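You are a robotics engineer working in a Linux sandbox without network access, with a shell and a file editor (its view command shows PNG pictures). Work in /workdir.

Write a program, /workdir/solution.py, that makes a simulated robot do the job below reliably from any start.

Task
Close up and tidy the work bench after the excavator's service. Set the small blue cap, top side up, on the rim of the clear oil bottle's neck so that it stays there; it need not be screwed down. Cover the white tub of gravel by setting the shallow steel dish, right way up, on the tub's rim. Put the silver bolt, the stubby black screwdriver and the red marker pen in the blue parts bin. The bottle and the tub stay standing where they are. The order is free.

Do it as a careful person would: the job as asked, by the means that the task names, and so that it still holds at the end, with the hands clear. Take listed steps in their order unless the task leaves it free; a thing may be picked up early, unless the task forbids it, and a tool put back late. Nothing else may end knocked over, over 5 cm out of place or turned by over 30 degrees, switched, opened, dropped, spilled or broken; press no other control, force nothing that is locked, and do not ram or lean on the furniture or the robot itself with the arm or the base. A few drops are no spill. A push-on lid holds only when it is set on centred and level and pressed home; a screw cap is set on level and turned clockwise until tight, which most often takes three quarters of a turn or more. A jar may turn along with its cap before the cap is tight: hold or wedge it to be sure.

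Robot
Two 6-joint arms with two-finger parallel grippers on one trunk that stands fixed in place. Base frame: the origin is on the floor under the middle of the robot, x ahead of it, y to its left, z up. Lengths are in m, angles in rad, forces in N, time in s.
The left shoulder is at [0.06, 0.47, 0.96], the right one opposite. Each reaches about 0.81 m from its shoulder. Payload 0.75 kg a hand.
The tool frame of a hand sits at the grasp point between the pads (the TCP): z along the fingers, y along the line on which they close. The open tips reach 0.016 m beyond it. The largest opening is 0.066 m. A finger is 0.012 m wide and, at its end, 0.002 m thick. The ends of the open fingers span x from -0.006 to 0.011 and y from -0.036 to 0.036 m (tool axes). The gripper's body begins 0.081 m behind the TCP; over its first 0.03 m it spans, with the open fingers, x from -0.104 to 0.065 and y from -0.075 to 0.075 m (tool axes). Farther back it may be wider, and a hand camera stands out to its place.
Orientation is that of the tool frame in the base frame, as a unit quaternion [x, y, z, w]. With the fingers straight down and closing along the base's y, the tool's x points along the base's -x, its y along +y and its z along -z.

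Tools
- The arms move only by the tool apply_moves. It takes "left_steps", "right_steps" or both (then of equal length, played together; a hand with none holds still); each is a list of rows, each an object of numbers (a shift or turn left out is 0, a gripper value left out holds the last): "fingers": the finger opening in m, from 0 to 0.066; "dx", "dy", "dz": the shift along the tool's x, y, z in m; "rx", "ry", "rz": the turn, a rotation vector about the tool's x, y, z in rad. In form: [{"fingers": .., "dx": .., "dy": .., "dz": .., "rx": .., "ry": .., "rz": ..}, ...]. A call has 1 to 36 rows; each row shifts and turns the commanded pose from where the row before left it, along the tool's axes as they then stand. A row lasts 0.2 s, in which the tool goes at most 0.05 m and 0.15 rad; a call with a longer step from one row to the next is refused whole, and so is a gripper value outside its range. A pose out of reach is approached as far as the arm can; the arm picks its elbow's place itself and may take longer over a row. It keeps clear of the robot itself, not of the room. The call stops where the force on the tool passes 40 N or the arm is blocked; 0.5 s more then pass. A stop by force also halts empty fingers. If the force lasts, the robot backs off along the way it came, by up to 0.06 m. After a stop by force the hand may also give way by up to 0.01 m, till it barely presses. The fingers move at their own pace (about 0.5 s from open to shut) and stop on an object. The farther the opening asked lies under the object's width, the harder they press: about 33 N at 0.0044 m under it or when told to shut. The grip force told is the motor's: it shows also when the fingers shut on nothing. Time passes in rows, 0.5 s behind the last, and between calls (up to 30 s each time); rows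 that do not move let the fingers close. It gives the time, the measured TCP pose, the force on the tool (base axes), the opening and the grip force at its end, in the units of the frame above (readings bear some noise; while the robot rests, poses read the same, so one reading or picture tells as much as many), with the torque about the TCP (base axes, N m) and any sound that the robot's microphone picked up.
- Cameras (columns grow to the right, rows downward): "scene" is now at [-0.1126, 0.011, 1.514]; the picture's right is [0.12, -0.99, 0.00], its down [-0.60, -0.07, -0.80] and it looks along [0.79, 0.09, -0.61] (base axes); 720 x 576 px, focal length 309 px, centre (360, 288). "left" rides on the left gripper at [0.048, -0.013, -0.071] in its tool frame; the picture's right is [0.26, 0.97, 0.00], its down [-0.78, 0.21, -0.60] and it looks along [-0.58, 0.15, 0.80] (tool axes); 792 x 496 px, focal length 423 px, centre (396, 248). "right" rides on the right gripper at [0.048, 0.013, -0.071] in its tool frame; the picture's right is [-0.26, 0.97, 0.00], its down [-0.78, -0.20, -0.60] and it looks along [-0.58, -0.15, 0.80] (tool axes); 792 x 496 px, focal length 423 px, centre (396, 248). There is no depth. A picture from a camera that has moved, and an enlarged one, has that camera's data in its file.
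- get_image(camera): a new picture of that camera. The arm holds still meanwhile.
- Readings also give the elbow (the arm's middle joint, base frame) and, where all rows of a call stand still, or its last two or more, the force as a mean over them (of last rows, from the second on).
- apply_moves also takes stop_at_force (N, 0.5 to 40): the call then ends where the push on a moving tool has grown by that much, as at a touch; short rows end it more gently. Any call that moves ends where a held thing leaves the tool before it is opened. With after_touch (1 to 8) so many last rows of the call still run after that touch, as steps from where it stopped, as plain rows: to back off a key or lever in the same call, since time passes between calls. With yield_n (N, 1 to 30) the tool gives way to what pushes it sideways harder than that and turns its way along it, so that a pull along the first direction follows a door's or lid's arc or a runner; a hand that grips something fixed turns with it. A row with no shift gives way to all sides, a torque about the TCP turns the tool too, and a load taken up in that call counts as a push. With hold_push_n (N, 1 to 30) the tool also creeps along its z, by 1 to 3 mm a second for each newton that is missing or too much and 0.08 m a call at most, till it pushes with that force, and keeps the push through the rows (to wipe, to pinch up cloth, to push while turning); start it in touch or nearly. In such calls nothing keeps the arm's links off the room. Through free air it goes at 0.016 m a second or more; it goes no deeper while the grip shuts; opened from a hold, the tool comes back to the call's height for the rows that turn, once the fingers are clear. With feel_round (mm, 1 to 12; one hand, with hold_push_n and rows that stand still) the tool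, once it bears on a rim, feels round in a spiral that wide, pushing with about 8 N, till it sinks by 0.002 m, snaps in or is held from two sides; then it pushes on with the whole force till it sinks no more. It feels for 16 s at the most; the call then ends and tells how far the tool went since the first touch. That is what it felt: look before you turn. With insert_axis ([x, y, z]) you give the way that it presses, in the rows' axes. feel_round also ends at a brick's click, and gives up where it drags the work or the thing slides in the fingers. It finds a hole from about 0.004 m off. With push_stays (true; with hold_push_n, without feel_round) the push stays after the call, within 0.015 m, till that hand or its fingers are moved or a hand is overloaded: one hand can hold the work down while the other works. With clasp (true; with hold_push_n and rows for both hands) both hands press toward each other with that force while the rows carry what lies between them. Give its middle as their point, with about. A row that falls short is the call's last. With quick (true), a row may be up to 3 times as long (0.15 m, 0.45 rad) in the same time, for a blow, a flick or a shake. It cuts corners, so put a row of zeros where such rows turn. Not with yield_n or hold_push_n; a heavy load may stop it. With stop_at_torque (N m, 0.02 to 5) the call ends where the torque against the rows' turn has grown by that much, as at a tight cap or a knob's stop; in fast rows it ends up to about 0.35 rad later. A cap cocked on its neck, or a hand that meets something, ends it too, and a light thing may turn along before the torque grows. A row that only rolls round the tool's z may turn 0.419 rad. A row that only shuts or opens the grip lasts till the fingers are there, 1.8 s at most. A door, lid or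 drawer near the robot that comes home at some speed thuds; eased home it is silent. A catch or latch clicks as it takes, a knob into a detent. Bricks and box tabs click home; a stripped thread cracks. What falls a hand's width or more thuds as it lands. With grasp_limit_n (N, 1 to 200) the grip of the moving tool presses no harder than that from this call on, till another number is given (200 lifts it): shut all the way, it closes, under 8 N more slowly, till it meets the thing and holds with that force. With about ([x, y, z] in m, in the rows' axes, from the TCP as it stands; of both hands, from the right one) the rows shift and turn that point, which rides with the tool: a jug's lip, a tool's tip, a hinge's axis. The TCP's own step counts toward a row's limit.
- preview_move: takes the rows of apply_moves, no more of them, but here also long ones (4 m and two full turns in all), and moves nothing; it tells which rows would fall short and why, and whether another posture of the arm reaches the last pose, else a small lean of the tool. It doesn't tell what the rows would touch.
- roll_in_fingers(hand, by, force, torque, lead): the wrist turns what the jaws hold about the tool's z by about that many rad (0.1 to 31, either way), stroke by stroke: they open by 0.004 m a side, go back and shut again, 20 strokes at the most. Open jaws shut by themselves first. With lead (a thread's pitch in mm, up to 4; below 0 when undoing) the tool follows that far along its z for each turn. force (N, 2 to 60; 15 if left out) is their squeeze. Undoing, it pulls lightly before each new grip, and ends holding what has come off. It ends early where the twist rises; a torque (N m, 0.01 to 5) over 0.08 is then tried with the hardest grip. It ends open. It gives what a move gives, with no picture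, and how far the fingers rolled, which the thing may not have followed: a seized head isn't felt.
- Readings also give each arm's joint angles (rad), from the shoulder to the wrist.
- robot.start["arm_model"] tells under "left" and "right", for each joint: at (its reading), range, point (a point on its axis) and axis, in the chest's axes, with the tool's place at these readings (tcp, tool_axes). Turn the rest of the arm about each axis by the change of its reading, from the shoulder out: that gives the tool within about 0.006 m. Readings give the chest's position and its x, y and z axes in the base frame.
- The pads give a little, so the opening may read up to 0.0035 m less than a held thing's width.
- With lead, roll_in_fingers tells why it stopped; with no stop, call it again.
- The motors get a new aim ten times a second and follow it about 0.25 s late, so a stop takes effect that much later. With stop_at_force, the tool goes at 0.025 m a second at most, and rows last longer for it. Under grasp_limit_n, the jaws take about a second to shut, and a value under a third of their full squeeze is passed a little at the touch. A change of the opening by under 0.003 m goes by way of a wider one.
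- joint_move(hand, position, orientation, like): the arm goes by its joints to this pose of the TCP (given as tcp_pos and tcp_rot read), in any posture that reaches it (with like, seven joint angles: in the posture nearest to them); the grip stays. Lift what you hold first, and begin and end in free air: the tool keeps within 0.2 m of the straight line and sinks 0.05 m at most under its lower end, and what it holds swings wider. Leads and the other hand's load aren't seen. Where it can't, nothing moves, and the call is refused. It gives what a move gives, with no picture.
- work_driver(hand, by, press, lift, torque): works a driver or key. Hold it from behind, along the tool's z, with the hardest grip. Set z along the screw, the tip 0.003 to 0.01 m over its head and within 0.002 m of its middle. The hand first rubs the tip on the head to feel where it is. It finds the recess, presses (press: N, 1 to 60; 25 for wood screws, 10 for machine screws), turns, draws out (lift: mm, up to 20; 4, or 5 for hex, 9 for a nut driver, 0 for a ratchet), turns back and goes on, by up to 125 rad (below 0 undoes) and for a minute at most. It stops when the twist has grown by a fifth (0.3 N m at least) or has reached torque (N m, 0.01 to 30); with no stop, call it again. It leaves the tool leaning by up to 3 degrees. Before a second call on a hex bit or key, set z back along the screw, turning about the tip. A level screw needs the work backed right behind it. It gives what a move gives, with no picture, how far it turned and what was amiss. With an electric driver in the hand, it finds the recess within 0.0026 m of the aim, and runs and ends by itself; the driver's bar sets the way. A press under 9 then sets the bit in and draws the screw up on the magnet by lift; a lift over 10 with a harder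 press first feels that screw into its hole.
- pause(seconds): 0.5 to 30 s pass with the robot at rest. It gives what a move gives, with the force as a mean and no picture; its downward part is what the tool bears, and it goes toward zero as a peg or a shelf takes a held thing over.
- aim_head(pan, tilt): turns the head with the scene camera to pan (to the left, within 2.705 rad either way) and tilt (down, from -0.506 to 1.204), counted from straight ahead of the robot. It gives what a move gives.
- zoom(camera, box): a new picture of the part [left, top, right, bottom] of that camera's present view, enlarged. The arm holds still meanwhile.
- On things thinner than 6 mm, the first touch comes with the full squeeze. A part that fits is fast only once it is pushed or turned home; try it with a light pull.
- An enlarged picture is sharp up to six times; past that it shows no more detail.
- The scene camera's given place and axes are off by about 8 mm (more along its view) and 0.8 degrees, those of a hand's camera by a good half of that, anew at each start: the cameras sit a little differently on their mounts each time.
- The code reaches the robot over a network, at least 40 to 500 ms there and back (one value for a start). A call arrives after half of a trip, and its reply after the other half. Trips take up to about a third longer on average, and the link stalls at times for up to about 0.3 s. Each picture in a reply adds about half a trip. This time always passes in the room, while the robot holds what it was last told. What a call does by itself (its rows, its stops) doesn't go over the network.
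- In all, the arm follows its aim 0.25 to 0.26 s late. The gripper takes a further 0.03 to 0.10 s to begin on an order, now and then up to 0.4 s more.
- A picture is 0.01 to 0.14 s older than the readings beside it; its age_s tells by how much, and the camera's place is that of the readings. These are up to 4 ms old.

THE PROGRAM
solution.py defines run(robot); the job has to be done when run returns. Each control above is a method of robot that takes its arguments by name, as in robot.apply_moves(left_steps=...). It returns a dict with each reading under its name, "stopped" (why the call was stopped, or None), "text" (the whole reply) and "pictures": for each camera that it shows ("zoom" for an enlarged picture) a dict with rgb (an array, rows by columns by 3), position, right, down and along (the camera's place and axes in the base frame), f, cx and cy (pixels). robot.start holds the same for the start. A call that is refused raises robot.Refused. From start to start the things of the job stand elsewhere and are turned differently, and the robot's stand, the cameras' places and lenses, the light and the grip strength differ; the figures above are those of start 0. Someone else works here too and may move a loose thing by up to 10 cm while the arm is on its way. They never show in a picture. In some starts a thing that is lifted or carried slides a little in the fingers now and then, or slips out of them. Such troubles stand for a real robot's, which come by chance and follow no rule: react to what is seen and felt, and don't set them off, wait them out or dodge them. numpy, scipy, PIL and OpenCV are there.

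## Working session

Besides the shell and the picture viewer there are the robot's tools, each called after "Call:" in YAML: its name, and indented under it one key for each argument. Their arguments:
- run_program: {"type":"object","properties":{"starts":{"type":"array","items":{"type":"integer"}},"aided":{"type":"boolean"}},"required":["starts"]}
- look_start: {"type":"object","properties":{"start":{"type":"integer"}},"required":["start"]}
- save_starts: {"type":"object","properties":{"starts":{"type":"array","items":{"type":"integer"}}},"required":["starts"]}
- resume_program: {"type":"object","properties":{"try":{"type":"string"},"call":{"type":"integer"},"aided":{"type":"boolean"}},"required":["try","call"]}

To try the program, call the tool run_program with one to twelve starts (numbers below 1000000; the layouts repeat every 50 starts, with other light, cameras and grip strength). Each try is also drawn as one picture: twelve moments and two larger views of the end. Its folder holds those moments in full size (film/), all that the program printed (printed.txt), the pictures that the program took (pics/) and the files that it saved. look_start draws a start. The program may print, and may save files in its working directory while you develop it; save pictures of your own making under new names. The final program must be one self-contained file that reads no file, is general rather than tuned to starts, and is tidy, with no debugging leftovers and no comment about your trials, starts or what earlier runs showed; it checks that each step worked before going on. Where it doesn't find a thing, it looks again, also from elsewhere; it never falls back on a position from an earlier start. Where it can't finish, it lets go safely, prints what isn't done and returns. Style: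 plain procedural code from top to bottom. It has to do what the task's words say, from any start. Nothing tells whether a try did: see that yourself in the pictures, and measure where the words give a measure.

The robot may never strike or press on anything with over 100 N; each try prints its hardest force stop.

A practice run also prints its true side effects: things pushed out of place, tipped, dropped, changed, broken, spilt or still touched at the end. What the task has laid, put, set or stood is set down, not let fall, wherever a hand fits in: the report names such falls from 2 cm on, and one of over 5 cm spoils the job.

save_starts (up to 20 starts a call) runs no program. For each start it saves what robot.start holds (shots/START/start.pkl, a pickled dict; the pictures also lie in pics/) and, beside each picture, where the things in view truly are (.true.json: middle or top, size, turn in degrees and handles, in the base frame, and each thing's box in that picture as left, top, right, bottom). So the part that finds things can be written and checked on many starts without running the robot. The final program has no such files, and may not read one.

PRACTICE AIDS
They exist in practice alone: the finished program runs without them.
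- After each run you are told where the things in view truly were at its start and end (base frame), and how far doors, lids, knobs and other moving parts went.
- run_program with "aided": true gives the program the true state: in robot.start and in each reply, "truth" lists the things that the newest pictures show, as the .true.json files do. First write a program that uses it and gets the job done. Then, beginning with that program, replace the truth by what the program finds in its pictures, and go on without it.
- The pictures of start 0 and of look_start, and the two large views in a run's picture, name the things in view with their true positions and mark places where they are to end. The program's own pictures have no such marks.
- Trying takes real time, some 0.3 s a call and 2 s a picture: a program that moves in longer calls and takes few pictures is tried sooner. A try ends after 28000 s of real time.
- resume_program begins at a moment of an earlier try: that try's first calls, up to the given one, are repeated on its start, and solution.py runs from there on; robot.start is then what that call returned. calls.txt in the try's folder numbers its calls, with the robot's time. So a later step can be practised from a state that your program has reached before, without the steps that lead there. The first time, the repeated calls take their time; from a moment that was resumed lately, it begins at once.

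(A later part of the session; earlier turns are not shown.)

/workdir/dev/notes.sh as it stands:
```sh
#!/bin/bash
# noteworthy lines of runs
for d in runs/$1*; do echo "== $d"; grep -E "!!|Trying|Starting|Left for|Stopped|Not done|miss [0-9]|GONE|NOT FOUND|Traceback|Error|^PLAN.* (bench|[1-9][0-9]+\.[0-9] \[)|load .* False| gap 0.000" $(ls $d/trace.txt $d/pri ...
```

Call:
run_program:
  starts: [115,116,117,118,119,120,121,122,123,124,125,126]
  aided: true

```text
start 115: the program ran to its end; ended at 422 s after 298 calls; force stops 0; side effects: none; picture: runs/028_start115/film.png
truly, at the start (base frame, m): lid middle [0.59, -0.45, 0.908], turned -90.0 degrees; bottle of hydraulic oil middle [0.456, -0.356, 0.994], turned -79.0 degrees; steel parts dish middle [0.675, -0.1, 0.921], turned -175.0 degrees; tub of model gravel middle [0.478, -0.145, 0.943], turned -25.0 degrees; marker pen middle [0.547, 0.461, 0.909], turned -117.0 degrees; parts bin middle [0.541, 0.222, 0.962], turned 179.0 degrees; stubby screwdriver middle [0.465, 0.052, 0.916], turned -1.0 degrees; bolt middle [0.475, -0.038, 0.909], turned 8.0 degrees
truly, at the end (base frame, m): lid middle [0.459, -0.358, 1.086], turned -75.0 degrees; bottle of hydraulic oil middle [0.459, -0.358, 0.994], turned -79.0 degrees; steel parts dish middle [0.477, -0.146, 0.996], turned -125.0 degrees; tub of model gravel middle [0.478, -0.145, 0.943], turned -25.0 degrees; marker pen middle [0.542, 0.258, 0.913], turned 26.0 degrees; parts bin middle [0.541, 0.222, 0.962], turned 179.0 degrees; stubby screwdriver middle [0.547, 0.22, 0.92], turned 14.0 degrees; bolt middle [0.569, 0.162, 0.913], turned -14.0 degrees
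truly, parts that move: kitchen scale tare button slides from 0 (shut) to 2 (open) mm: -0 at the start, -0 to -0 on the way, -0 at the end; left bench drawer slides from 0 (shut) to 340 (open) mm: 0 at the start, 0 to 0 on the way, 0 at the end; charger start key slides from 0 (shut) to 2 (open) mm: -0 at the start, -0 to -0 on the way, -0 at the end; right bench drawer slides from 0 (shut) to 340 (open) mm: 0 at the start, 0 to 0 on the way, 0 at the end; right stick sideways turns from 0 (shut) to 25 (open) degrees: -0 at the start, -0 to -0 on the way, -0 at the end; left stick sideways turns from 0 (shut) to 25 (open) degrees: -0 at the start, -0 to -0 on the way, -0 at the end; left track lever turns from 0 (shut) to 25 (open) degrees: 0 at the start, 0 to 0 on the way, 0 at the end; transmitter power switch slides from -12 (shut) to 0 (open) mm: -0 at the start, -0 to -0 on the way, -0 at the end
All done.

start 116: the program ran to its end; ended at 506 s after 365 calls; force stops 0; side effects: none; picture: runs/028_start116/film.png
truly, at the start (base frame, m): lid middle [0.54, -0.35, 0.908], turned -90.0 degrees; bottle of hydraulic oil middle [0.405, -0.115, 0.994], turned 167.0 degrees; steel parts dish middle [0.624, 0.118, 0.921], turned -170.0 degrees; tub of model gravel middle [0.599, -0.163, 0.943], turned -54.0 degrees; marker pen middle [0.517, 0.497, 0.909], turned 30.0 degrees; parts bin middle [0.555, 0.298, 0.962], turned -91.0 degrees; stubby screwdriver middle [0.371, 0.17, 0.916], turned 98.0 degrees; bolt middle [0.46, 0.086, 0.909], turned -7.0 degrees; kitchen scale tare button middle [0.634, 0.505, 0.919], slid to -0.0 (shut 0.0, open 0.002); left bench drawer middle [0.518, 0.365, 0.789], slid to 0.0 (shut 0.0, open 0.34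)
truly, at the end (base frame, m): lid middle [0.405, -0.115, 1.086], turned -56.0 degrees; bottle of hydraulic oil middle [0.405, -0.115, 0.994], turned 167.0 degrees; steel parts dish middle [0.599, -0.163, 0.996], turned -179.0 degrees; tub of model gravel middle [0.599, -0.163, 0.943], turned -54.0 degrees; marker pen middle [0.566, 0.296, 0.913], turned -56.0 degrees; parts bin middle [0.555, 0.298, 0.962], turned -91.0 degrees; stubby screwdriver middle [0.516, 0.291, 0.92], turned -90.0 degrees; bolt middle [0.604, 0.328, 0.911], turned 107.0 degrees
truly, parts that move: kitchen scale tare button slides from 0 (shut) to 2 (open) mm: -0 at the start, -0 to -0 on the way, -0 at the end; left bench drawer slides from 0 (shut) to 340 (open) mm: 0 at the start, 0 to 0 on the way, 0 at the end; charger start key slides from 0 (shut) to 2 (open) mm: -0 at the start, -0 to -0 on the way, -0 at the end; oil flow dial turns from -120 (shut) to 120 (open) degrees: 0 at the start, 0 to 0 on the way, 0 at the end; right bench drawer slides from 0 (shut) to 340 (open) mm: 0 at the start, 0 to 0 on the way, 0 at the end; transmitter power switch slides from -12 (shut) to 0 (open) mm: -0 at the start, -0 to -0 on the way, -0 at the end; right stick turns from 0 (shut) to 25 (open) degrees: 0 at the start, 0 to 0 on the way, 0 at the end; right stick sideways turns from 0 (shut) to 25 (open) degrees: -0 at the start, -0 to -0 on the way, -0 at the end
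Starting over: the screwdriver has moved.
All done.

start 117: the program ran to its end; ended at 709 s after 466 calls; force stops 0; side effects: none; picture: runs/028_start117/film.png
truly, at the start (base frame, m): lid middle [0.54, -0.45, 0.908], turned -90.0 degrees; bottle of hydraulic oil middle [0.58, -0.314, 0.994], turned -116.0 degrees; steel parts dish middle [0.607, -0.01, 0.921], turned -79.0 degrees; tub of model gravel middle [0.533, -0.187, 0.943], turned 170.0 degrees; marker pen middle [0.412, 0.393, 0.909], turned 106.0 degrees; parts bin middle [0.626, 0.239, 0.962], turned -76.0 degrees; stubby screwdriver middle [0.381, 0.054, 0.916], turned -83.0 degrees; bolt middle [0.374, -0.138, 0.909], turned -102.0 degrees; kitchen scale tare button middle [0.634, 0.405, 0.919], slid to -0.0 (shut 0.0, open 0.002)
truly, at the end (base frame, m): lid middle [0.583, -0.313, 1.086], turned -76.0 degrees; bottle of hydraulic oil middle [0.583, -0.313, 0.994], turned -116.0 degrees; steel parts dish middle [0.531, -0.19, 0.996], turned -69.0 degrees; tub of model gravel middle [0.534, -0.186, 0.943], turned 170.0 degrees; marker pen middle [0.584, 0.225, 0.913], turned -50.0 degrees; parts bin middle [0.626, 0.239, 0.962], turned -76.0 degrees; stubby screwdriver middle [0.625, 0.256, 0.918], turned 76.0 degrees; bolt middle [0.673, 0.218, 0.913], turned -41.0 degrees; kitchen scale tare button middle [0.634, 0.405, 0.919], slid to -0.0 (shut 0.0, open 0.002)
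truly, parts that move: kitchen scale tare button slides from 0 (shut) to 2 (open) mm: -0 at the start, -0 to -0 on the way, -0 at the end; left bench drawer slides from 0 (shut) to 340 (open) mm: 0 at the start, 0 to 0 on the way, 0 at the end; right bench drawer slides from 0 (shut) to 340 (open) mm: 0 at the start, 0 to 0 on the way, 0 at the end; oil flow dial turns from -120 (shut) to 120 (open) degrees: 0 at the start, 0 to 0 on the way, 0 at the end; right stick sideways turns from 0 (shut) to 25 (open) degrees: -0 at the start, -0 to -0 on the way, -0 at the end; right stick turns from 0 (shut) to 25 (open) degrees: 0 at the start, 0 to 0 on the way, 0 at the end; right track lever turns from 0 (shut) to 25 (open) degrees: 0 at the start, 0 to 0 on the way, 0 at the end; left stick sideways turns from 0 (shut) to 25 (open) degrees: -0 at the start, -0 to -0 on the way, -0 at the end
Starting over: the marker has slipped out of the fingers.
Starting over: the screwdriver needs another grip.
Starting over: the screwdriver has slipped out of the fingers.
Starting over: the screwdriver has slipped out of the fingers.
Left for later: the screwdriver is nowhere to be seen.
Starting over: the screwdriver has moved.
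Starting over: the screwdriver has slipped out of the fingers.
All done.

start 118: the program ran to its end; ended at 507 s after 363 calls; force stops 0; side effects: none; picture: runs/028_start118/film.png
truly, at the start (base frame, m): lid middle [0.44, -0.3, 0.908], turned -90.0 degrees; bottle of hydraulic oil middle [0.397, -0.121, 0.994], turned 89.0 degrees; steel parts dish middle [0.543, 0.154, 0.921], turned 6.0 degrees; tub of model gravel middle [0.458, -0.004, 0.943], turned 179.0 degrees; marker pen middle [0.318, 0.573, 0.909], turned -140.0 degrees; parts bin middle [0.457, 0.388, 0.962], turned -103.0 degrees; stubby screwdriver middle [0.312, 0.196, 0.916], turned -78.0 degrees; bolt middle [0.394, 0.117, 0.909], turned 41.0 degrees
truly, at the end (base frame, m): lid middle [0.401, -0.121, 1.086], turned -57.0 degrees; bottle of hydraulic oil middle [0.401, -0.121, 0.994], turned 90.0 degrees; steel parts dish middle [0.458, -0.006, 0.996], turned -32.0 degrees; tub of model gravel middle [0.458, -0.004, 0.943], turned 179.0 degrees; marker pen middle [0.446, 0.382, 0.912], turned -65.0 degrees; parts bin middle [0.457, 0.388, 0.962], turned -103.0 degrees; stubby screwdriver middle [0.474, 0.383, 0.926], turned -106.0 degrees; left bench drawer middle [0.418, 0.415, 0.789], slid to 0.0 (shut 0.0, open 0.34); kitchen scale middle [0.62, 0.61, 0.909], turned -90.0 degrees
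truly, parts that move: left bench drawer slides from 0 (shut) to 340 (open) mm: 0 at the start, 0 to 0 on the way, 0 at the end; charger start key slides from 0 (shut) to 2 (open) mm: -0 at the start, -0 to -0 on the way, -0 at the end; kitchen scale tare button slides from 0 (shut) to 2 (open) mm: -0 at the start, -0 to -0 on the way, -0 at the end; oil flow dial turns from -120 (shut) to 120 (open) degrees: 0 at the start, 0 to 0 on the way, 0 at the end; transmitter power switch slides from -12 (shut) to 0 (open) mm: -0 at the start, -0 to -0 on the way, -0 at the end; right stick turns from 0 (shut) to 25 (open) degrees: 0 at the start, 0 to 0 on the way, 0 at the end; right stick sideways turns from 0 (shut) to 25 (open) degrees: -0 at the start, -0 to -0 on the way, -0 at the end; right track lever turns from 0 (shut) to 25 (open) degrees: 0 at the start, 0 to 0 on the way, 0 at the end
Starting over: the marker has slipped out of the fingers.
Starting over: the left arm was stopped in row 5 (left hand): the held thing left the tool; the commanded pose is now the measured one.
Starting over: the screwdriver is not where it was.
All done.

start 119: the program ran to its end; ended at 727 s after 415 calls; force stops 0; side effects: none; picture: runs/028_start119/film.png
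truly, at the start (base frame, m): lid middle [0.54, -0.4, 0.908], turned -90.0 degrees; bottle of hydraulic oil middle [0.576, -0.252, 0.994], turned -12.0 degrees; steel parts dish middle [0.646, 0.05, 0.921], turned -92.0 degrees; tub of model gravel middle [0.45, 0.0, 0.943], turned 95.0 degrees; marker pen middle [0.526, 0.554, 0.909], turned 150.0 degrees; parts bin middle [0.534, 0.281, 0.962], turned -78.0 degrees; stubby screwdriver middle [0.394, 0.12, 0.916], turned 165.0 degrees; bolt middle [0.507, 0.15, 0.909], turned 163.0 degrees; kitchen scale tare button middle [0.634, 0.455, 0.919], slid to -0.0 (shut 0.0, open 0.002)
truly, at the end (base frame, m): lid middle [0.576, -0.252, 1.086], turned -75.0 degrees; bottle of hydraulic oil middle [0.576, -0.252, 0.994], turned -12.0 degrees; steel parts dish middle [0.452, -0.001, 0.996], turned -74.0 degrees; tub of model gravel middle [0.45, -0.001, 0.943], turned 94.0 degrees; marker pen middle [0.516, 0.277, 0.913], turned 134.0 degrees; parts bin middle [0.534, 0.281, 0.962], turned -78.0 degrees; stubby screwdriver middle [0.569, 0.273, 0.92], turned -85.0 degrees
truly, parts that move: kitchen scale tare button slides from 0 (shut) to 2 (open) mm: -0 at the start, -0 to -0 on the way, -0 at the end; left bench drawer slides from 0 (shut) to 340 (open) mm: 0 at the start, 0 to 0 on the way, 0 at the end; charger start key slides from 0 (shut) to 2 (open) mm: -0 at the start, -0 to -0 on the way, -0 at the end; right bench drawer slides from 0 (shut) to 340 (open) mm: 0 at the start, 0 to 0 on the way, 0 at the end; oil flow dial turns from -120 (shut) to 120 (open) degrees: 0 at the start, 0 to 0 on the way, 0 at the end; right stick turns from 0 (shut) to 25 (open) degrees: 0 at the start, 0 to 0 on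 the way, 0 at the end; right stick sideways turns from 0 (shut) to 25 (open) degrees: -0 at the start, -0 to -0 on the way, -0 at the end; left stick turns from 0 (shut) to 25 (open) degrees: 0 at the start, 0 to 0 on the way, 0 at the end
Starting over: the bolt is not where it was.
All done.

start 120: the program ran to its end; ended at 525 s after 367 calls; force stops 0; side effects: none; picture: runs/028_start120/film.png
truly, at the start (base frame, m): lid middle [0.44, -0.4, 0.908], turned -90.0 degrees; bottle of hydraulic oil middle [0.311, -0.164, 0.994], turned -169.0 degrees; steel parts dish middle [0.548, 0.055, 0.921], turned -92.0 degrees; tub of model gravel middle [0.483, -0.199, 0.943], turned 114.0 degrees; marker pen middle [0.435, 0.514, 0.909], turned 57.0 degrees; parts bin middle [0.463, 0.275, 0.962], turned 76.0 degrees; stubby screwdriver middle [0.296, -0.022, 0.916], turned -136.0 degrees; bolt middle [0.392, 0.014, 0.909], turned 50.0 degrees; kitchen scale tare button middle [0.534, 0.455, 0.919], slid to -0.0 (shut 0.0, open 0.002); kitchen scale middle [0.62, 0.51, 0.909], turned -90.0 degrees; left bench drawer middle [0.418, 0.315, 0.789], slid to 0.0 (shut 0.0, open 0.34); right bench drawer middle [0.418, -0.27, 0.789], slid to 0.0 (shut 0.0, open 0.34)
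truly, at the end (base frame, m): lid middle [0.311, -0.163, 1.086], turned -51.0 degrees; bottle of hydraulic oil middle [0.311, -0.163, 0.994], turned -169.0 degrees; steel parts dish middle [0.481, -0.2, 0.996], turned -134.0 degrees; tub of model gravel middle [0.484, -0.197, 0.943], turned 115.0 degrees; marker pen middle [0.49, 0.269, 0.913], turned -73.0 degrees; parts bin middle [0.463, 0.275, 0.962], turned 76.0 degrees; stubby screwdriver middle [0.439, 0.276, 0.92], turned 86.0 degrees; bolt middle [0.538, 0.283, 0.913], turned -121.0 degrees; kitchen scale tare button middle [0.534, 0.455, 0.919], slid to -0.0 (shut 0.0, open 0.002); kitchen scale middle [0.62, 0.51, 0.909], turned -90.0 degrees; left bench drawer middle [0.418, 0.315, 0.789], slid to 0.0 (shut 0.0, open 0.34)
truly, parts that move: kitchen scale tare button slides from 0 (shut) to 2 (open) mm: -0 at the start, -0 to -0 on the way, -0 at the end; left bench drawer slides from 0 (shut) to 340 (open) mm: 0 at the start, 0 to 0 on the way, 0 at the end; right bench drawer slides from 0 (shut) to 340 (open) mm: 0 at the start, 0 to 0 on the way, 0 at the end; charger start key slides from 0 (shut) to 2 (open) mm: -0 at the start, -0 to -0 on the way, -0 at the end; oil flow dial turns from -120 (shut) to 120 (open) degrees: 0 at the start, 0 to 0 on the way, 0 at the end; transmitter power switch slides from -12 (shut) to 0 (open) mm: -0 at the start, -0 to -0 on the way, -0 at the end; right stick turns from 0 (shut) to 25 (open) degrees: 0 at the start, 0 to 0 on the way, 0 at the end; left stick turns from 0 (shut) to 25 (open) degrees: 0 at the start, 0 to 0 on the way, 0 at the end
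All done.

start 121: the program ran to its end; ended at 567 s after 357 calls; force stops 0; side effects: none; picture: runs/028_start121/film.png
truly, at the start (base frame, m): lid middle [0.54, -0.4, 0.908], turned -90.0 degrees; bottle of hydraulic oil middle [0.504, -0.307, 0.994], turned 34.0 degrees; steel parts dish middle [0.62, 0.06, 0.921], turned -90.0 degrees; tub of model gravel middle [0.422, -0.161, 0.943], turned -34.0 degrees; marker pen middle [0.446, 0.43, 0.909], turned 75.0 degrees; parts bin middle [0.57, 0.247, 0.962], turned 100.0 degrees; stubby screwdriver middle [0.393, 0.191, 0.916], turned -70.0 degrees; bolt middle [0.41, -0.014, 0.909], turned 19.0 degrees; kitchen scale tare button middle [0.634, 0.455, 0.919], slid to -0.0 (shut 0.0, open 0.002)
truly, at the end (base frame, m): lid middle [0.505, -0.309, 1.086], turned -125.0 degrees; bottle of hydraulic oil middle [0.505, -0.309, 0.994], turned 34.0 degrees; steel parts dish middle [0.422, -0.157, 0.996], turned -149.0 degrees; tub of model gravel middle [0.422, -0.161, 0.943], turned -34.0 degrees; marker pen middle [0.577, 0.247, 0.914], turned -53.0 degrees; parts bin middle [0.57, 0.247, 0.962], turned 100.0 degrees; stubby screwdriver middle [0.615, 0.256, 0.92], turned -83.0 degrees
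truly, parts that move: kitchen scale tare button slides from 0 (shut) to 2 (open) mm: -0 at the start, -0 to -0 on the way, -0 at the end; left bench drawer slides from 0 (shut) to 340 (open) mm: 0 at the start, 0 to 0 on the way, 0 at the end; charger start key slides from 0 (shut) to 2 (open) mm: -0 at the start, -0 to -0 on the way, -0 at the end; right bench drawer slides from 0 (shut) to 340 (open) mm: 0 at the start, 0 to 0 on the way, 0 at the end; oil flow dial turns from -120 (shut) to 120 (open) degrees: 0 at the start, 0 to 0 on the way, 0 at the end; transmitter power switch slides from -12 (shut) to 0 (open) mm: -0 at the start, -0 to -0 on the way, -0 at the end; right stick sideways turns from 0 (shut) to 25 (open) degrees: -0 at the start, -0 to -0 on the way, -0 at the end; right stick turns from 0 (shut) to 25 (open) degrees: 0 at the start, 0 to 0 on the way, 0 at the end
Starting over: the marker is not where it was.
Starting over: the marker has slipped out of the fingers.
All done.

start 122: the program ran to its end; ended at 463 s after 284 calls; force stops 0; side effects: none; picture: runs/028_start122/film.png
truly, at the start (base frame, m): lid middle [0.54, -0.4, 0.908], turned -90.0 degrees; bottle of hydraulic oil middle [0.637, -0.272, 0.994], turned -92.0 degrees; steel parts dish middle [0.629, -0.055, 0.921], turned -10.0 degrees; tub of model gravel middle [0.401, -0.137, 0.943], turned 169.0 degrees; marker pen middle [0.372, 0.478, 0.909], turned -78.0 degrees; parts bin middle [0.535, 0.281, 0.962], turned -94.0 degrees; stubby screwdriver middle [0.402, 0.116, 0.916], turned -74.0 degrees; bolt middle [0.477, 0.108, 0.909], turned 90.0 degrees; kitchen scale tare button middle [0.634, 0.455, 0.919], slid to -0.0 (shut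 0.0, open 0.002)
truly, at the end (base frame, m): lid middle [0.637, -0.272, 1.086], turned -56.0 degrees; bottle of hydraulic oil middle [0.637, -0.272, 0.994], turned -92.0 degrees; steel parts dish middle [0.398, -0.137, 0.996], turned 11.0 degrees; tub of model gravel middle [0.401, -0.137, 0.943], turned 169.0 degrees; marker pen middle [0.502, 0.273, 0.913], turned -60.0 degrees; parts bin middle [0.535, 0.281, 0.962], turned -94.0 degrees; stubby screwdriver middle [0.545, 0.258, 0.92], turned -77.0 degrees; bolt middle [0.469, 0.252, 0.912], turned 98.0 degrees
truly, parts that move: kitchen scale tare button slides from 0 (shut) to 2 (open) mm: -0 at the start, -0 to -0 on the way, -0 at the end; left bench drawer slides from 0 (shut) to 340 (open) mm: 0 at the start, 0 to 0 on the way, 0 at the end; charger start key slides from 0 (shut) to 2 (open) mm: -0 at the start, -0 to -0 on the way, -0 at the end; right bench drawer slides from 0 (shut) to 340 (open) mm: 0 at the start, 0 to 0 on the way, 0 at the end; oil flow dial turns from -120 (shut) to 120 (open) degrees: 0 at the start, 0 to 0 on the way, 0 at the end; right stick sideways turns from 0 (shut) to 25 (open) degrees: -0 at the start, -0 to -0 on the way, -0 at the end; transmitter power switch slides from -12 (shut) to 0 (open) mm: -0 at the start, -0 to -0 on the way, -0 at the end; right stick turns from 0 (shut) to 25 (open) degrees: 0 at the start, 0 to 0 on the way, 0 at the end
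All done.

start 123: the program ran to its end; ended at 532 s after 315 calls; force stops 0; side effects: none; picture: runs/028_start123/film.png
truly, at the start (base frame, m): lid middle [0.54, -0.35, 0.908], turned -90.0 degrees; bottle of hydraulic oil middle [0.562, -0.236, 0.994], turned 161.0 degrees; steel parts dish middle [0.615, 0.114, 0.921], turned -22.0 degrees; tub of model gravel middle [0.549, -0.078, 0.943], turned 27.0 degrees; marker pen middle [0.499, 0.546, 0.909], turned 173.0 degrees; parts bin middle [0.584, 0.34, 0.962], turned 82.0 degrees; stubby screwdriver middle [0.422, 0.153, 0.916], turned 176.0 degrees; bolt middle [0.4, 0.072, 0.909], turned -79.0 degrees; kitchen scale tare button middle [0.634, 0.505, 0.919], slid to -0.0 (shut 0.0, open 0.002); left bench drawer middle [0.518, 0.365, 0.789], slid to 0.0 (shut 0.0, open 0.34)
truly, at the end (base frame, m): lid middle [0.562, -0.236, 1.086], turned -79.0 degrees; bottle of hydraulic oil middle [0.562, -0.236, 0.994], turned 161.0 degrees; steel parts dish middle [0.543, -0.074, 0.996], turned -92.0 degrees; tub of model gravel middle [0.548, -0.078, 0.943], turned 27.0 degrees; parts bin middle [0.584, 0.34, 0.962], turned 82.0 degrees; stubby screwdriver middle [0.625, 0.336, 0.92], turned -103.0 degrees
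truly, parts that move: kitchen scale tare button slides from 0 (shut) to 2 (open) mm: -0 at the start, -0 to -0 on the way, -0 at the end; left bench drawer slides from 0 (shut) to 340 (open) mm: 0 at the start, 0 to 0 on the way, 0 at the end; charger start key slides from 0 (shut) to 2 (open) mm: -0 at the start, -0 to -0 on the way, -0 at the end; oil flow dial turns from -120 (shut) to 120 (open) degrees: 0 at the start, 0 to 0 on the way, 0 at the end; right bench drawer slides from 0 (shut) to 340 (open) mm: 0 at the start, 0 to 0 on the way, 0 at the end; transmitter power switch slides from -12 (shut) to 0 (open) mm: -0 at the start, -0 to -0 on the way, -0 at the end; right stick turns from 0 (shut) to 25 (open) degrees: 0 at the start, 0 to 0 on the way, 0 at the end; right stick sideways turns from 0 (shut) to 25 (open) degrees: -0 at the start, -0 to -0 on the way, -0 at the end
All done.

start 124: the program ran to its end; ended at 519 s after 341 calls; force stops 0; side effects: none; picture: runs/028_start124/film.png
truly, at the start (base frame, m): lid middle [0.49, -0.45, 0.908], turned -90.0 degrees; bottle of hydraulic oil middle [0.568, -0.29, 0.994], turned 27.0 degrees; steel parts dish middle [0.57, 0.01, 0.921], turned -90.0 degrees; tub of model gravel middle [0.435, -0.173, 0.943], turned 175.0 degrees; marker pen middle [0.366, 0.447, 0.909], turned 99.0 degrees; parts bin middle [0.51, 0.21, 0.962], turned -90.0 degrees; stubby screwdriver middle [0.337, 0.143, 0.916], turned 104.0 degrees; bolt middle [0.32, 0.028, 0.909], turned 67.0 degrees; kitchen scale tare button middle [0.584, 0.405, 0.919], slid to -0.0 (shut 0.0, open 0.002); right bench drawer middle [0.468, -0.32, 0.789], slid to 0.0 (shut 0.0, open 0.34); kitchen scale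 middle [0.67, 0.46, 0.909], turned -90.0 degrees
truly, at the end (base frame, m): lid middle [0.566, -0.292, 1.086], turned -72.0 degrees; bottle of hydraulic oil middle [0.566, -0.292, 0.994], turned 27.0 degrees; steel parts dish middle [0.433, -0.175, 0.996], turned -102.0 degrees; tub of model gravel middle [0.435, -0.173, 0.943], turned 175.0 degrees; marker pen middle [0.487, 0.206, 0.912], turned -68.0 degrees; parts bin middle [0.51, 0.21, 0.962], turned -90.0 degrees; stubby screwdriver middle [0.537, 0.213, 0.92], turned -114.0 degrees; bolt middle [0.446, 0.195, 0.913], turned 91.0 degrees
truly, parts that move: kitchen scale tare button slides from 0 (shut) to 2 (open) mm: -0 at the start, -0 to -0 on the way, -0 at the end; right bench drawer slides from 0 (shut) to 340 (open) mm: 0 at the start, 0 to 0 on the way, 0 at the end; left bench drawer slides from 0 (shut) to 340 (open) mm: 0 at the start, 0 to 0 on the way, 0 at the end; charger start key slides from 0 (shut) to 2 (open) mm: -0 at the start, -0 to -0 on the way, -0 at the end; oil flow dial turns from -120 (shut) to 120 (open) degrees: 0 at the start, 0 to 0 on the way, 0 at the end; transmitter power switch slides from -12 (shut) to 0 (open) mm: -0 at the start, -0 to -0 on the way, -0 at the end; right stick sideways turns from 0 (shut) to 25 (open) degrees: -0 at the start, -0 to -0 on the way, -0 at the end; right stick turns from 0 (shut) to 25 (open) degrees: 0 at the start, 0 to 0 on the way, 0 at the end
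Starting over: the bolt is not where it was.
All done.

start 125: the program ran to its end; ended at 611 s after 397 calls; force stops 0; side effects: none; picture: runs/028_start125/film.png
truly, at the start (base frame, m): lid middle [0.54, -0.4, 0.908], turned -90.0 degrees; bottle of hydraulic oil middle [0.473, -0.257, 0.994], turned 169.0 degrees; steel parts dish middle [0.645, 0.069, 0.921], turned -176.0 degrees; tub of model gravel middle [0.591, -0.223, 0.943], turned -6.0 degrees; marker pen middle [0.417, 0.486, 0.909], turned -123.0 degrees; parts bin middle [0.53, 0.292, 0.962], turned -96.0 degrees; stubby screwdriver middle [0.505, 0.085, 0.916], turned -139.0 degrees; bolt middle [0.371, -0.006, 0.909], turned 130.0 degrees; kitchen scale tare button middle [0.634, 0.455, 0.919], slid to -0.0 (shut 0.0, open 0.002)
truly, at the end (base frame, m): lid middle [0.473, -0.257, 1.086], turned -72.0 degrees; bottle of hydraulic oil middle [0.473, -0.257, 0.994], turned 169.0 degrees; steel parts dish middle [0.59, -0.219, 0.996], turned 174.0 degrees; tub of model gravel middle [0.591, -0.223, 0.943], turned -6.0 degrees; marker pen middle [0.574, 0.285, 0.913], turned -58.0 degrees; parts bin middle [0.53, 0.292, 0.962], turned -96.0 degrees; stubby screwdriver middle [0.499, 0.295, 0.92], turned -81.0 degrees
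truly, parts that move: kitchen scale tare button slides from 0 (shut) to 2 (open) mm: -0 at the start, -0 to -0 on the way, -0 at the end; left bench drawer slides from 0 (shut) to 340 (open) mm: 0 at the start, 0 to 0 on the way, 0 at the end; charger start key slides from 0 (shut) to 2 (open) mm: -0 at the start, -0 to -0 on the way, -0 at the end; right bench drawer slides from 0 (shut) to 340 (open) mm: 0 at the start, 0 to 0 on the way, 0 at the end; oil flow dial turns from -120 (shut) to 120 (open) degrees: 0 at the start, 0 to 0 on the way, 0 at the end; left stick turns from 0 (shut) to 25 (open) degrees: 0 at the start, 0 to 0 on the way, 0 at the end; left stick sideways turns from 0 (shut) to 25 (open) degrees: -0 at the start, -0 to -0 on the way, -0 at the end; right stick turns from 0 (shut) to 25 (open) degrees: 0 at the start, 0 to 0 on the way, 0 at the end
All done.

start 126: the program ran to its end; ended at 527 s after 290 calls; force stops 0; side effects: none; picture: runs/028_start126/film.png
truly, at the start (base frame, m): lid middle [0.44, -0.6, 0.908], turned -90.0 degrees; bottle of hydraulic oil middle [0.393, -0.452, 0.994], turned 112.0 degrees; steel parts dish middle [0.508, -0.15, 0.921], turned 92.0 degrees; tub of model gravel middle [0.33, -0.3, 0.943], turned -26.0 degrees; marker pen middle [0.41, 0.33, 0.909], turned 149.0 degrees; parts bin middle [0.361, 0.12, 0.962], turned 40.0 degrees; stubby screwdriver middle [0.308, -0.067, 0.916], turned 3.0 degrees; bolt middle [0.312, -0.159, 0.909], turned -35.0 degrees; kitchen scale middle [0.62, 0.31, 0.909], turned -90.0 degrees
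truly, at the end (base frame, m): lid middle [0.397, -0.454, 1.086], turned -80.0 degrees; bottle of hydraulic oil middle [0.397, -0.454, 0.994], turned 113.0 degrees; steel parts dish middle [0.33, -0.3, 0.996], turned 51.0 degrees; tub of model gravel middle [0.33, -0.3, 0.943], turned -26.0 degrees; marker pen middle [0.363, 0.117, 0.913], turned 11.0 degrees; parts bin middle [0.361, 0.12, 0.962], turned 40.0 degrees; stubby screwdriver middle [0.334, 0.187, 0.92], turned 74.0 degrees; bolt middle [0.386, 0.053, 0.912], turned -116.0 degrees; right bench drawer middle [0.418, -0.47, 0.789], slid to 0.0 (shut 0.0, open 0.34)
truly, parts that move: right bench drawer slides from 0 (shut) to 340 (open) mm: 0 at the start, 0 to 0 on the way, 0 at the end; kitchen scale tare button slides from 0 (shut) to 2 (open) mm: -0 at the start, -0 to -0 on the way, -0 at the end; charger start key slides from 0 (shut) to 2 (open) mm: -0 at the start, -0 to -0 on the way, -0 at the end; left bench drawer slides from 0 (shut) to 340 (open) mm: 0 at the start, 0 to 0 on the way, 0 at the end; oil flow dial turns from -120 (shut) to 120 (open) degrees: 0 at the start, 0 to 0 on the way, 0 at the end; right stick turns from 0 (shut) to 25 (open) degrees: 0 at the start, 0 to 0 on the way, 0 at the end; right stick sideways turns from 0 (shut) to 25 (open) degrees: -0 at the start, -0 to -0 on the way, -0 at the end; transmitter power switch slides from -12 (shut) to 0 (open) mm: -0 at the start, -0 to -0 on the way, -0 at the end
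All done.
```

```bash
cd /workdir; dev/notes.sh 028 | grep -vE "find (marker|cap) 1 None NOT|miss 1[0-9]$|load dish False|^PLAN"
```

```text
== runs/028_start115
== runs/028_start116
Starting over: the screwdriver has moved.
== runs/028_start117
   !! call 59 stopped in row 1 (left hand): the held thing left the tool; the commanded pose is now the measured one []
Starting over: the marker has slipped out of the fingers.
Starting over: the screwdriver needs another grip.
   !! call 147 stopped in row 6 (left hand): the held thing left the tool; the commanded pose is now the measured one []
   147 gap 0.0001
Starting over: the screwdriver has slipped out of the fingers.
   !! call 175 stopped in row 2 (left hand): the held thing left the tool; the commanded pose is now the measured one []
Starting over: the screwdriver has slipped out of the fingers.
   186 find screwdriver 1 None NOT FOUND
   189 find screwdriver 1 left NOT FOUND
   214 find screwdriver 10 left NOT FOUND
Left for later: the screwdriver is nowhere to be seen.
   273 expect screwdriver None sc 0.53 sh 1.00 GONE err [ 5.2 -4.7 -1.5] yaw -5 tilt 4/42
   273 find screwdriver 1 None NOT FOUND
Starting over: the screwdriver has moved.
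Starting over: the screwdriver has slipped out of the fingers.
== runs/028_start118
   !! call 60 stopped in row 6 (left hand): the held thing left the tool; the commanded pose is now the measured one []
Starting over: the marker has slipped out of the fingers.
   !! call 138 stopped in row 5 (left hand): the held thing left the tool; the commanded pose is now the measured one []
Starting over: the left arm was stopped in row 5 (left hand): the held thing left the tool; the commanded pose is now the measured
   152 expect screwdriver left sc 0.12 sh 0.88 GONE err [-27.6  73.    1.1] yaw -8 tilt 3/0
Starting over: the screwdriver is not where it was.
== runs/028_start119
   138 expect bolt left sc 0.14 sh 1.00 GONE err [76.8 57.8 -2.5] yaw -12 tilt 0/0
Starting over: the bolt is not where it was.
== runs/028_start120
== runs/028_start121
    45 expect marker left sc 0.08 sh 0.67 GONE err [-138.3   38.4   -1. ] yaw 14 tilt 0/44
Starting over: the marker is not where it was.
Starting over: the marker has slipped out of the fingers.
== runs/028_start122
== runs/028_start123
== runs/028_start124
   148 expect bolt left sc 0.07 sh 1.00 GONE err [-19.6 -84.8  -2.5] yaw 6 tilt 0/0
Starting over: the bolt is not where it was.
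== runs/028_start125
== runs/028_start126
```

```bash
cd /workdir && cat dev/dbg.py dev/trace.py; head -c 9000 runs/028_start117/trace.txt
```

```text
import pickle, time
class Logged:
    def __init__(s,robot):
        s._r=robot; s.start=robot.start; s.Refused=robot.Refused; s.log=[('start',{},s.pack(robot.start))]; s.truth={}; s.n=0; s.pic=2
        for t in robot.start.get('truth') or []: s.truth[t['name']]=t
    def __getattr__(s,name):
        def f(**kw):
            r=getattr(s._r,name)(**kw); s.n+=1
            for t in r.get('truth') or []: s.truth[t['name']]=dict(t,call=s.n)
            s.log.append((name,kw,s.pack(r)))
            if r.get('stopped') or 'out of reach' in r['text']: print('   !! call',s.n,r.get('stopped'),[l for l in r['text'].split('\n') if 'reach' in l])
            return r
        return f
    def pack(s,r):
        e={k:v for k,v in r.items() if k!='pictures'}
        e['pictures']={c:dict(p,rgb=cv2.imencode('.jpg',p['rgb'],[cv2.IMWRITE_JPEG_QUALITY,97,cv2.IMWRITE_JPEG_SAMPLING_FACTOR,cv2.IMWRITE_JPEG_SAMPLING_FACTOR_444])[1]) for c,p in r.get('pictures',{}).items()}
        return e
    def save(s): pickle.dump(s.log,open('log.pkl','wb'))
np.set_printoptions(suppress=True,linewidth=200,precision=4)
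TN={'lid':'cap','bottle of hydraulic oil':'bottle','steel parts dish':'dish','tub of model gravel':'tub','marker pen':'marker','parts bin':'bin','stubby screwdriver':'screwdriver','bolt':'bolt'}
import sys as _sys
_G=SimpleNamespace(robot=None,S=None)
def _t(name):
    t=_G.robot.truth.get([k for k,v in TN.items() if v==name][0]) if name in TN.values() else None
    return t
def _tr(name):
    t=_t(name)
    return '' if not t else 'T[%s %.3f %.3f %.3f yaw %d tilt %d @%d]'%(name,*t['centre'],t['yaw'],t['tilt'],t.get('call',0))
def _err(name,pose):
    t=_t(name)
    if not t: return 'at %s'%pose[:3,3].round(3)
    c=carry(pose,np.array([[0,0,AXIS_HEIGHT.get(name) or size_of(name)[2]/2]]))[0]
    a=(np.degrees(np.arctan2(pose[1,0],pose[0,0]))-t['yaw']+(90 if name=='bin' else 0)+180)%360-180 if name in RODS+('bin',) else 0
    return 'err %s yaw %.0f tilt %.0f/%d'%(((c-t['centre'])*1000).round(1),a,np.degrees(np.arccos(np.clip(pose[2,2],-1,1))),t['tilt'])
_out=open('trace.txt','w'); _print=print
def print(*a,**k):
    _print(*a,file=_out,flush=True)
    if not str(a[0]).startswith((' ','PLAN')): _print(*a)
def _p(*a): print('  %4d'%_G.robot.n,*a)
def _wrap(fn,after=None,before=None):
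    f=globals()[fn]
    def g(*a,**k):
        if before: before(*a,**k)
        r=f(*a,**k)
        if after: after(r,*a,**k)
        return r
    globals()[fn]=g
def _caller():
    f=_sys._getframe(2); names=[]
    while f and len(names)<3:
        if f.f_code.co_name not in('g','<lambda>','look','_caller','<listcomp>'): names.append(f.f_code.co_name)
        f=f.f_back
    return '<'.join(names[:2])
def _tag(r,S,hand):
    _G.robot.log[-1][1]['tag']=_caller(); _G.robot.log[-1][1]['state']=pickle.dumps(dict(things=S.things,calibration=S.calibration,load=S.load))
def _tag2(r,S,name):
    _G.robot.log[-1][1]['tag']='glance '+name; _G.robot.log[-1][1]['seen']=cv2.imencode('.png',r.seen.astype('u1'))[1]
_wrap('glance',_tag2)
def _held(r,S,plan):
    _p('held',plan.name,_err(plan.name,true_tool(S,plan.hand)@np.linalg.inv(plan.hold)),'gap',finger_gap(S,plan.hand))
_wrap('check_load',lambda r,S,plan:plan.name in RODS and _held(r,S,plan))
def _keep(S,*a,**k):
    _G.S=S; _G.robot.states[_G.robot.n]=pickle.dumps({k:v for k,v in vars(S).items() if k not in('robot','map','scene','ties','fingertips','reply')})
_wrap('hand_shot',_tag)
_wrap('expect',lambda r,S,view,name,*a:(view.hand or view.seen.shape[1]<1000 or not r.there or r.score<SEEN_FROM[name]) and _p('expect',name,view.hand,'sc %.2f sh %.2f'%(r.score,r.share),'there' if r.there else 'GONE' if r.gone else 'hidden',_err(name,r.pose)))
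_f0=find
def find(S,views,name,places,good,*a):
    fits=[]
    def g2(fit): fits.append(fit); return good(fit)
    r=_f0(S,views,name,places,g2,*a); fits.sort(key=lambda f:-f.merit)
    _p('find',name,len(views),views[0].hand if views else '',_err(name,S.things[name]) if r else 'NOT FOUND '+_tr(name),' | '.join('%.2f/%.2f/%.1f%s'%(f.score,f.share,f.on_bench,'*'*int(good(f))) for f in fits[:3]))
    return r
_wrap('find_on_rim',lambda r,S,view,name:_p('on rim',name,_err(name,S.things[name]) if name in S.things else 'NOT FOUND',is_done(S,name),_tr(name),_tr(GOALS[name])))
_fp=fit_pose
def fit_pose(view,name,pose,freedom):
    r=_fp(view,name,pose,freedom); _G.fit=r
    if name=='neck': _p('neck sc %.2f sh %.2f'%(r.score,r.share),((r.pose-pose)[:3,3]*1000).round(1))
    return r
_wrap('see_load',lambda r,S,view,plan:_p('load',plan.name,r[1],'sc %.2f sh %.2f'%(_G.fit.score,_G.fit.share),_err(plan.name,r[0]),'gap',finger_gap(S,plan.hand),(np.linalg.inv(plan.hold)[:3,3]*1000).round(1)))
_wrap('lower',lambda r,S,hand,h,*a:_p('lower left %.1f'%(r*1000),_tr(_G.name),_tr(GOALS[_G.name]) if S.load.size else ''))
def _aim(r,S,hand,target,point,*a):
    e=(carry(tool_at(hand,at_height(hand,true_joints(S,hand),target[2,3])),point[None])-carry(target,point[None]))[0,:2]
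    _p('aim',(e*1000).round(1),'above %.1f'%(1000*(true_tool(S,hand)-target)[2,3]))
_wrap('take_aim',_aim)
def _plan(r,S,name):
    _G.name=name; print('PLAN',_G.robot.n,name,r.hand,r.goal,'%.1f'%r.cost,r.numbers.round(2),_tr(name))
_wrap('choose_transfer',_plan)
_wrap('plan_placing',lambda r,S,plan:plan.goal in('bin','bench') and _p('placing',plan.numbers[5:11].round(3),'fall %.0f'%(1000*fall_height(plan.name,plan.goal,plan.target))))
_wrap('let_go',lambda r,S,plan:_p('let go',_tr(plan.name),_tr(GOALS.get(plan.name))))
_wrap('check_grip',None,lambda S,plan:GRIPS[plan.name].width[0]<finger_gap(S,plan.hand)<GRIPS[plan.name].width[1] or _p('gap',finger_gap(S,plan.hand),_tr(plan.name)))
_wrap('move_to',lambda r,S,hand,q,*a:miss(S,hand,q)>0.012 and _p('miss %.0f'%(1000*miss(S,hand,q))))
_wrap('survey',lambda r,S,*a:(_keep(S),_p('survey',[n for n in GOALS if is_done(S,n)],'missing',[n for n in TN.values() if n not in S.things],'cpu %.0f'%time.process_time(),'MB',__import__('resource').getrusage(0).ru_maxrss//1024,'t',S.reply['time'])))
_run=run
def run(robot):
    _G.robot=Logged(robot); _G.robot.states={}
    try: _run(_G.robot)
    finally:
        _G.robot.save(); pickle.dump(_G.robot.states,open('states.pkl','wb'))
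        if _G.S: pickle.dump(_G.S.calibration,open('cal.pkl','wb'))
_wrap('plan_slide',lambda r,S,name:_p('SLIDE plan',r.hand,'%.1f'%r.cost,r.shift.round(3)))
_wrap('make_room',lambda r,S,name,cost:_p('ROOM',name,'%.1f'%cost,r,_tr('bin')))
    41 find bin 1 None err [11.1 -0.5  0.5] yaw 0 tilt 0/0 0.85/1.00/0.8* | 0.76/1.00/0.7* | 0.48/1.00/0.5
    41 find tub 1 None err [ 6.9 -1.9 -0.5] yaw 0 tilt 0/0 0.78/1.00/1.0* | 0.36/1.00/0.7 | 0.31/1.00/0.3
    41 find bottle 1 None err [ 6.4 -2.2  0. ] yaw 0 tilt 0/0 0.71/1.00/0.9* | 0.70/1.00/0.9* | 0.50/1.00/0.9
    41 find dish 1 None err [ 8.2 -1.1  0. ] yaw 0 tilt 0/0 0.65/1.00/0.6* | 0.33/1.00/0.2 | 0.32/1.00/0.3
    41 find marker 1 None err [ 8.4 -1.6  0. ] yaw -1 tilt 0/0 0.88/1.00/0.9* | 0.59/1.00/0.9 | 0.53/1.00/0.9
    41 find screwdriver 1 None err [ 3.1 -1.7  1.6] yaw -9 tilt 4/0 0.72/1.00/1.0* | 0.56/1.00/1.0 | 0.42/1.00/0.3
    41 find bolt 1 None err [ 6.  -2.5 -2.5] yaw -1 tilt 0/0 0.77/1.00/1.0* | 0.61/1.00/0.9* | 0.54/1.00/0.3
    41 find cap 1 None err [ 5.6 -2.2  0. ] yaw 0 tilt 0/0 0.80/1.00/0.9* | 0.27/1.00/0.0 | 0.25/1.00/0.1
    41 survey [] missing [] cpu 23 MB 470 t 60.0
PLAN 41 marker left bin 5.0 [ 0.2   0.89 -0.27 -0.57 -0.01  0.04  0.   -1.02 -0.05  0.    0.01  0.  ] T[marker 0.412 0.393 0.909 yaw 106 tilt 0 @41]
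    45 expect marker left sc 0.86 sh 0.59 there err [ 8.2 -0.6  0. ] yaw -0 tilt 0/0
    46 aim [-0.9 -0.8] above 37.8
    50 lower left -0.2 T[marker 0.412 0.393 0.909 yaw 106 tilt 0 @50] 
    51 aim [0.6 0.4] above 7.2
    52 expect marker left sc 0.84 sh 0.47 there err [ 8.2 -1.1  0. ] yaw -1 tilt 0/0
    55 lower left -1.3 T[marker 0.412 0.393 0.909 yaw 106 tilt 0 @55] 
    57 held marker err [ 9.1 -0.4 -0.5] yaw -1 tilt 1/1 gap 0.0157
    57 placing [ 0.041  0.    -1.039 -0.053  0.004  0.003] fall 3
   !! call 59 stopped in row 1 (left hand): the held thing left the tool; the commanded pose is now the measured one []
    59 gap 0.0 T[marker 0.398 0.311 0.908 yaw 112 tilt 145 @59]
Starting over: the marker has slipped out of the fingers.
    61 let go T[marker 0.398 0.311 0.908 yaw 112 tilt 145 @61] T[bin 0.626 0.239 0.962 yaw -76 tilt 0 @61]
    70 find marker 1 None err [10.4 -0.6  1. ] yaw -1 tilt 0/145 0.83/1.00/1.0* | 0.59/1.00/0.9 | 0.47/1.00/0.9
    70 survey [] missing [] cpu 34 MB 470 t 114.9
PLAN 70 marker left bin 4.9 [ 0.48 -0.91 -0.21 -0.04  0.01  0.04 -0.    2.12  0.14 -0.01  0.01  0.  ] T[marker 0.398 0.311 0.908 yaw 112 tilt 145 @70]
    73 expect marker left sc 0.89 sh 0.60 there err [10.8 -1.4  1. ] yaw -1 tilt 0/145
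    74 aim [0.3 0.2] above 43.1
    78 lower left -0.7 T[marker 0.398 0.311 0.908 yaw 112 tilt 145 @78] 
    79 aim [0.3 0.4] above 6.6
    80 expect marker left sc 0.90 sh 0.53 there err [10.5 -1.5  1. ] yaw -1 tilt 0/145
    84 lower left -1.3 T[marker 0.398 0.311 0.908 yaw 112 tilt 145 @84] 
    86 held marker err [10.5 -0.9  0.2] yaw -0 tilt 1/147 gap 0.0155
    86 placing [ 0.038 -0.001  2.088  0.159 -0.042  0.002] fall 5
    89 held marker err [ 7.7 -1.2  0.1] yaw -0 tilt 20/155 gap 0.0155
    90 expect bin None sc 0.87 sh 0.80 there err [11.  -0.2  0.5] yaw 0 tilt 0/0
    91 aim [0.1 0.5] above 134.0
    93 expect bin None sc 0.91 sh 0.56 there err [11.2 -0.6  0.5] yaw 0 tilt 0/0
    93 aim [-0.9 -0.4] above 45.3
    96 lower left -1.6 T[marker 0.591 0.231 0.924 yaw -46 tilt 155 @96] T[bin 0.626 0.239 0.962 yaw -76 tilt 0 @96]
    96 aim [-0.4 -0. ] above 6.4
   100 lower left -1.0 T[marker 0.591 0.232 0.915 yaw -46 tilt 155 @100] T[bin 0.626 0.239 0.962 yaw -76 tilt 0 @100]
   102 let go T[marker 0.588 0.229 0.913 yaw -47 tilt 179 @102] T[bin 0.626 0.239 0.962 yaw -76 tilt 0 @102]
   106 expect bin left sc 0.70 sh 0.66 there err [8.3 0.7 0.5] yaw 1 tilt 0/0
   106 find marker 1 left err [ 7.5 -1.2  0. ] yaw 0 tilt 0/179 0.85/1.00/0.0* | 0.84/1.00/0.0* | 0.71/1.00/0.0*
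   116 survey ['marker'] missing [] cpu 48 MB 470 t 187.4
PLAN 116 screwdriver left bin 2.6 [ 0.46  0.72 -0.22 -0.2  -0.02 -0.02 -0.   -1.22 -0.37  0.17  0.01  0.  ] T[screwdriver 0.381 0.054 0.916 yaw -83 tilt 0 @116]
   120 expect screwdriver left sc 0.81 sh 0.68 there err [ 7.5 -3.1 -0.2] yaw -1 tilt 3/0
Starting over: the screwdriver needs another grip.
   121 let go T[screwdriver 0.381 0.054 0.916 yaw -83 tilt 0 @121] T[bin 0.626 0.239 0.962 yaw -76 tilt 0 @121]
   131 survey ['marker'] missing [] cpu 56 MB 470 t 209.4
PLAN 131 screwdriver left bin 5.5 [-0.46  0.81  0.27  0.77 -0.03  0.01 -0.01  1.95  0.11  0.26  0.01  0.  ] T[screwdriver 0.381 0.054 0.916 yaw -83 tilt 0 @131]
   134 expect screwdriver left sc 0.72 sh 0.65 there err [ 7.3 -2.4 -0.6] yaw -1 tilt 4/0
   135 aim [-1.3  0.4] above 44.4
   139 lower left -1.3 T[screwdriver 0.381 0.054 0.916 yaw -83 tilt 0 @139] 
   140 aim [ 1.  -0.1] above 6.9
   141 expect screwdriver left sc 0.80 sh 0.69 there err [ 7.  -2.2 -0.7] yaw -1 tilt 4/0
   144 lower left -0.7 T[screwdriver 0.381 0.054 0.916 yaw -83 tilt 0 @144] 
   146 held screwdriver err [ 8.4 -2.8 -1.4] yaw -1 tilt 3/1 gap 0.0356
   146 placing [-0.004 -0.007  1.675  0.097  0.258  0.008] fall 13
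   !! call 147 stopped in row 6 (left hand): the held thing left the tool; the commanded pose is now the measured one []
   147 gap 0.0001 T[screwdriver 0.481 0.083 0.916 yaw 42 tilt 0 @147]
Starting over: the screwdriver has slipped out of the fingers.
   149 let go T[screwdriver 0.481 0.083 0.916 yaw 42 tilt 0 @149] T[bin 0.626 0.239 0.962 yaw -76 tilt 0 @149]
   159 find screwdriver 1 None err [ 7.7 -1.5 -2. ] yaw -2 tilt 8/0 0.77/1.00/1.0* | 0.42/1.00/0.3 | 0.41/0.99/0.2
   159 survey ['marker'] missing [] cpu 67 MB 470 t 249.9
PLAN 159 screwdriver left bin 5.4 [-0.43  0.83 -0.1  -0.84 -0.02 -0.03  0.01 -1.68 -0.23  0.22  0.01  0.  ] T[screwdriver 0.481 0.083 0.916 yaw 42 tilt 0 @159]
   162 expect screwdriver left sc 0.78 sh 0.66 there err [10.  -0.3 -1.5] yaw -1 tilt 5/0
   163 aim [-0.4 -1.5] above 40.4
   167 lower left -0.2 T[screwdriver 0.481 0.083 0.916 yaw 42 tilt 0 @167] 
   168 aim [0.6 0.8] above 4.2
   169 expect screwdriver left sc 0.73 sh 0.63 there err [ 9.6 -0.2 -1.3] yaw -0 tilt 4/0
   171 lower left -0.5 T[screwdriver 0.481 0.083 0.916 yaw 42 tilt 0 @171] 
   173 held screwdriver err [10.3  0.2 -2.1] yaw -0 tilt 4/1 gap 0.034
   173 placing [-0.029  0.008 -1.563 -0.188  0.219  0.004] fall 6
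   !! call 175 stopped in row 2 (left hand): the held thing left the tool; the commanded pose is now the measured one []
   175 gap 0.0 T[screwdriver 0.563 0.069 0.917 yaw 30 tilt 42 @175]
Starting over: the screwdriver has slipped out of the fingers.
   177 let go T[screwdriver 0.563 0.069 0.917 yaw 30 tilt 42 @177] T[bin 0.626 0.239 0.962 yaw -76 tilt 0 @177]
   186 find screwdriver 1 None NOT FOUND T[screwdriver 0.563 0.069 0.917 yaw 30 tilt 42 @186] 0.56/0.98/0.9 | 0.41/1.00/0.3 | 0.40/1.00/0.6
   186 find screwdriver 0  NOT FOUND T[screwdriver 0.563 0.069 0.917 yaw 30 tilt 42 @186] 
   186 survey ['marker'] missing ['screwdriver'] cpu 79 MB 470 t 293.1
   189 expect bin left sc 0.73 sh 0.76 there err [9.1 0.5 0.5] yaw 0 tilt 0/0
   189 find marker 1 left err [ 7.9 -1.9  0. ] yaw 0 tilt 0/179 0.85/1.00/0.0* | 0.85/1.00/0.0* | 0.72/1.00/0.0*
   189 find screwdriver 1 left NOT FOUND T[screwdriver 0.563 0.069 0.917 yaw 30 tilt 42 @189] 0.41/1.00/0.0 | 0.38/1.00/0.0 | 0.36/0.98/0.1
   214 find screwdriver 10 left NOT FOUND T[screwdriver 0.563 0.069 0.917 yaw 30 tilt 42 @214] 0.46/1.00/0.6 | 0.41/1.00/0.5 | 0.49/0.39/1.0
Left for later: the screwdriver is nowhere to be seen.
   222 find screwdriver 1 None err [ 5.8 -4.7 -1.7] yaw -6 tilt 5/42 0.60/0.91/0.9* | 0.43/1.00/0.3 | 0.42/1.00/0.2
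   222 survey ['marker'] missing [] cpu 100 MB 470 t 363.0
PLAN 222 bolt left bin 4.8 [-0.36 -0.4  -0.72  0.71 -0.01 -0.05  0.01  2.24  0.33  0.23  0.    0.  ] T[bolt 0.374 -0.138 0.909 yaw -102 tilt 0 @222]
   226 expect bolt left sc 0.68 sh 1.00 there err [ 6.5 -1.9 -2.5] yaw 0 tilt 0/0
   228 aim [-1.8 -0.3] above 29.7
   234 lower left -1.3 T[bolt 0.374 -0.138 0.909 yaw -102 tilt 0 @234] 
   235 aim [ 0.6 -0.2] above 6.2
   236 expect bolt left sc 0.66 sh 1.00 there err [ 6.9 -2.4 -2.5] yaw 0 tilt 0/0
   240 lower left -0.4 T[bolt 0.374 -0.138 0.909 yaw -102 tilt 0 @240] 
   242 held bolt err [ 7.2 -1.3 -3. ] yaw 0 tilt 4/4 gap 0.0088
   242 placing [-0.036  0.031  2.18   0.228  0.135  0.002] fall 5
   245 held bolt err [10.1 -2.4 -2.7] yaw 1 tilt 16/16 gap 0.0088
   246 expect bin None sc 0.89 sh 0.77 there err [11.4 -0.3  0.5] yaw 0 tilt 0/0
   247 aim [0.8 0.2] above 133.0
   249 expect bin None sc 0.91 sh 0.56 there err [11.4 -1.   0.5] yaw -0 tilt 0/0
   250 aim [ 0.7 -0.1] above 47.5
   254 lower left -1.5 T[bolt 0.671 0.217 0.924 yaw -41 tilt 13 @254] T[bin 0.626 0.239 0.962 yaw -76 tilt 0 @254]
   254 aim [ 0.3 -0.9] above 6.5
   257 lower left -0.7 T[bolt 0.671 0.217 0.916 yaw -41 tilt 13 @257] T[bin 0.626 0.239 0.962 yaw -76 tilt 0 @257]
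   259 let go T[bolt 0.673 0.218 0.913 yaw -41 tilt 0 @259] T[bin 0.626 0.239 0.962 yaw -76 tilt 0 @259]
   264 expect bin left sc 0.74 sh 0.88 there err [ 9.6 -0.2  0.5] yaw 1 tilt 0/0
   264 find marker 1 left err [ 7.3 -1.6  0. ] yaw 0 tilt 0/179 0.78/0.67/0.1* | 0.78/0.66/0.1* | 0.71/0.65/0.0*
   264 find bolt 1 left err [ 9.7
```

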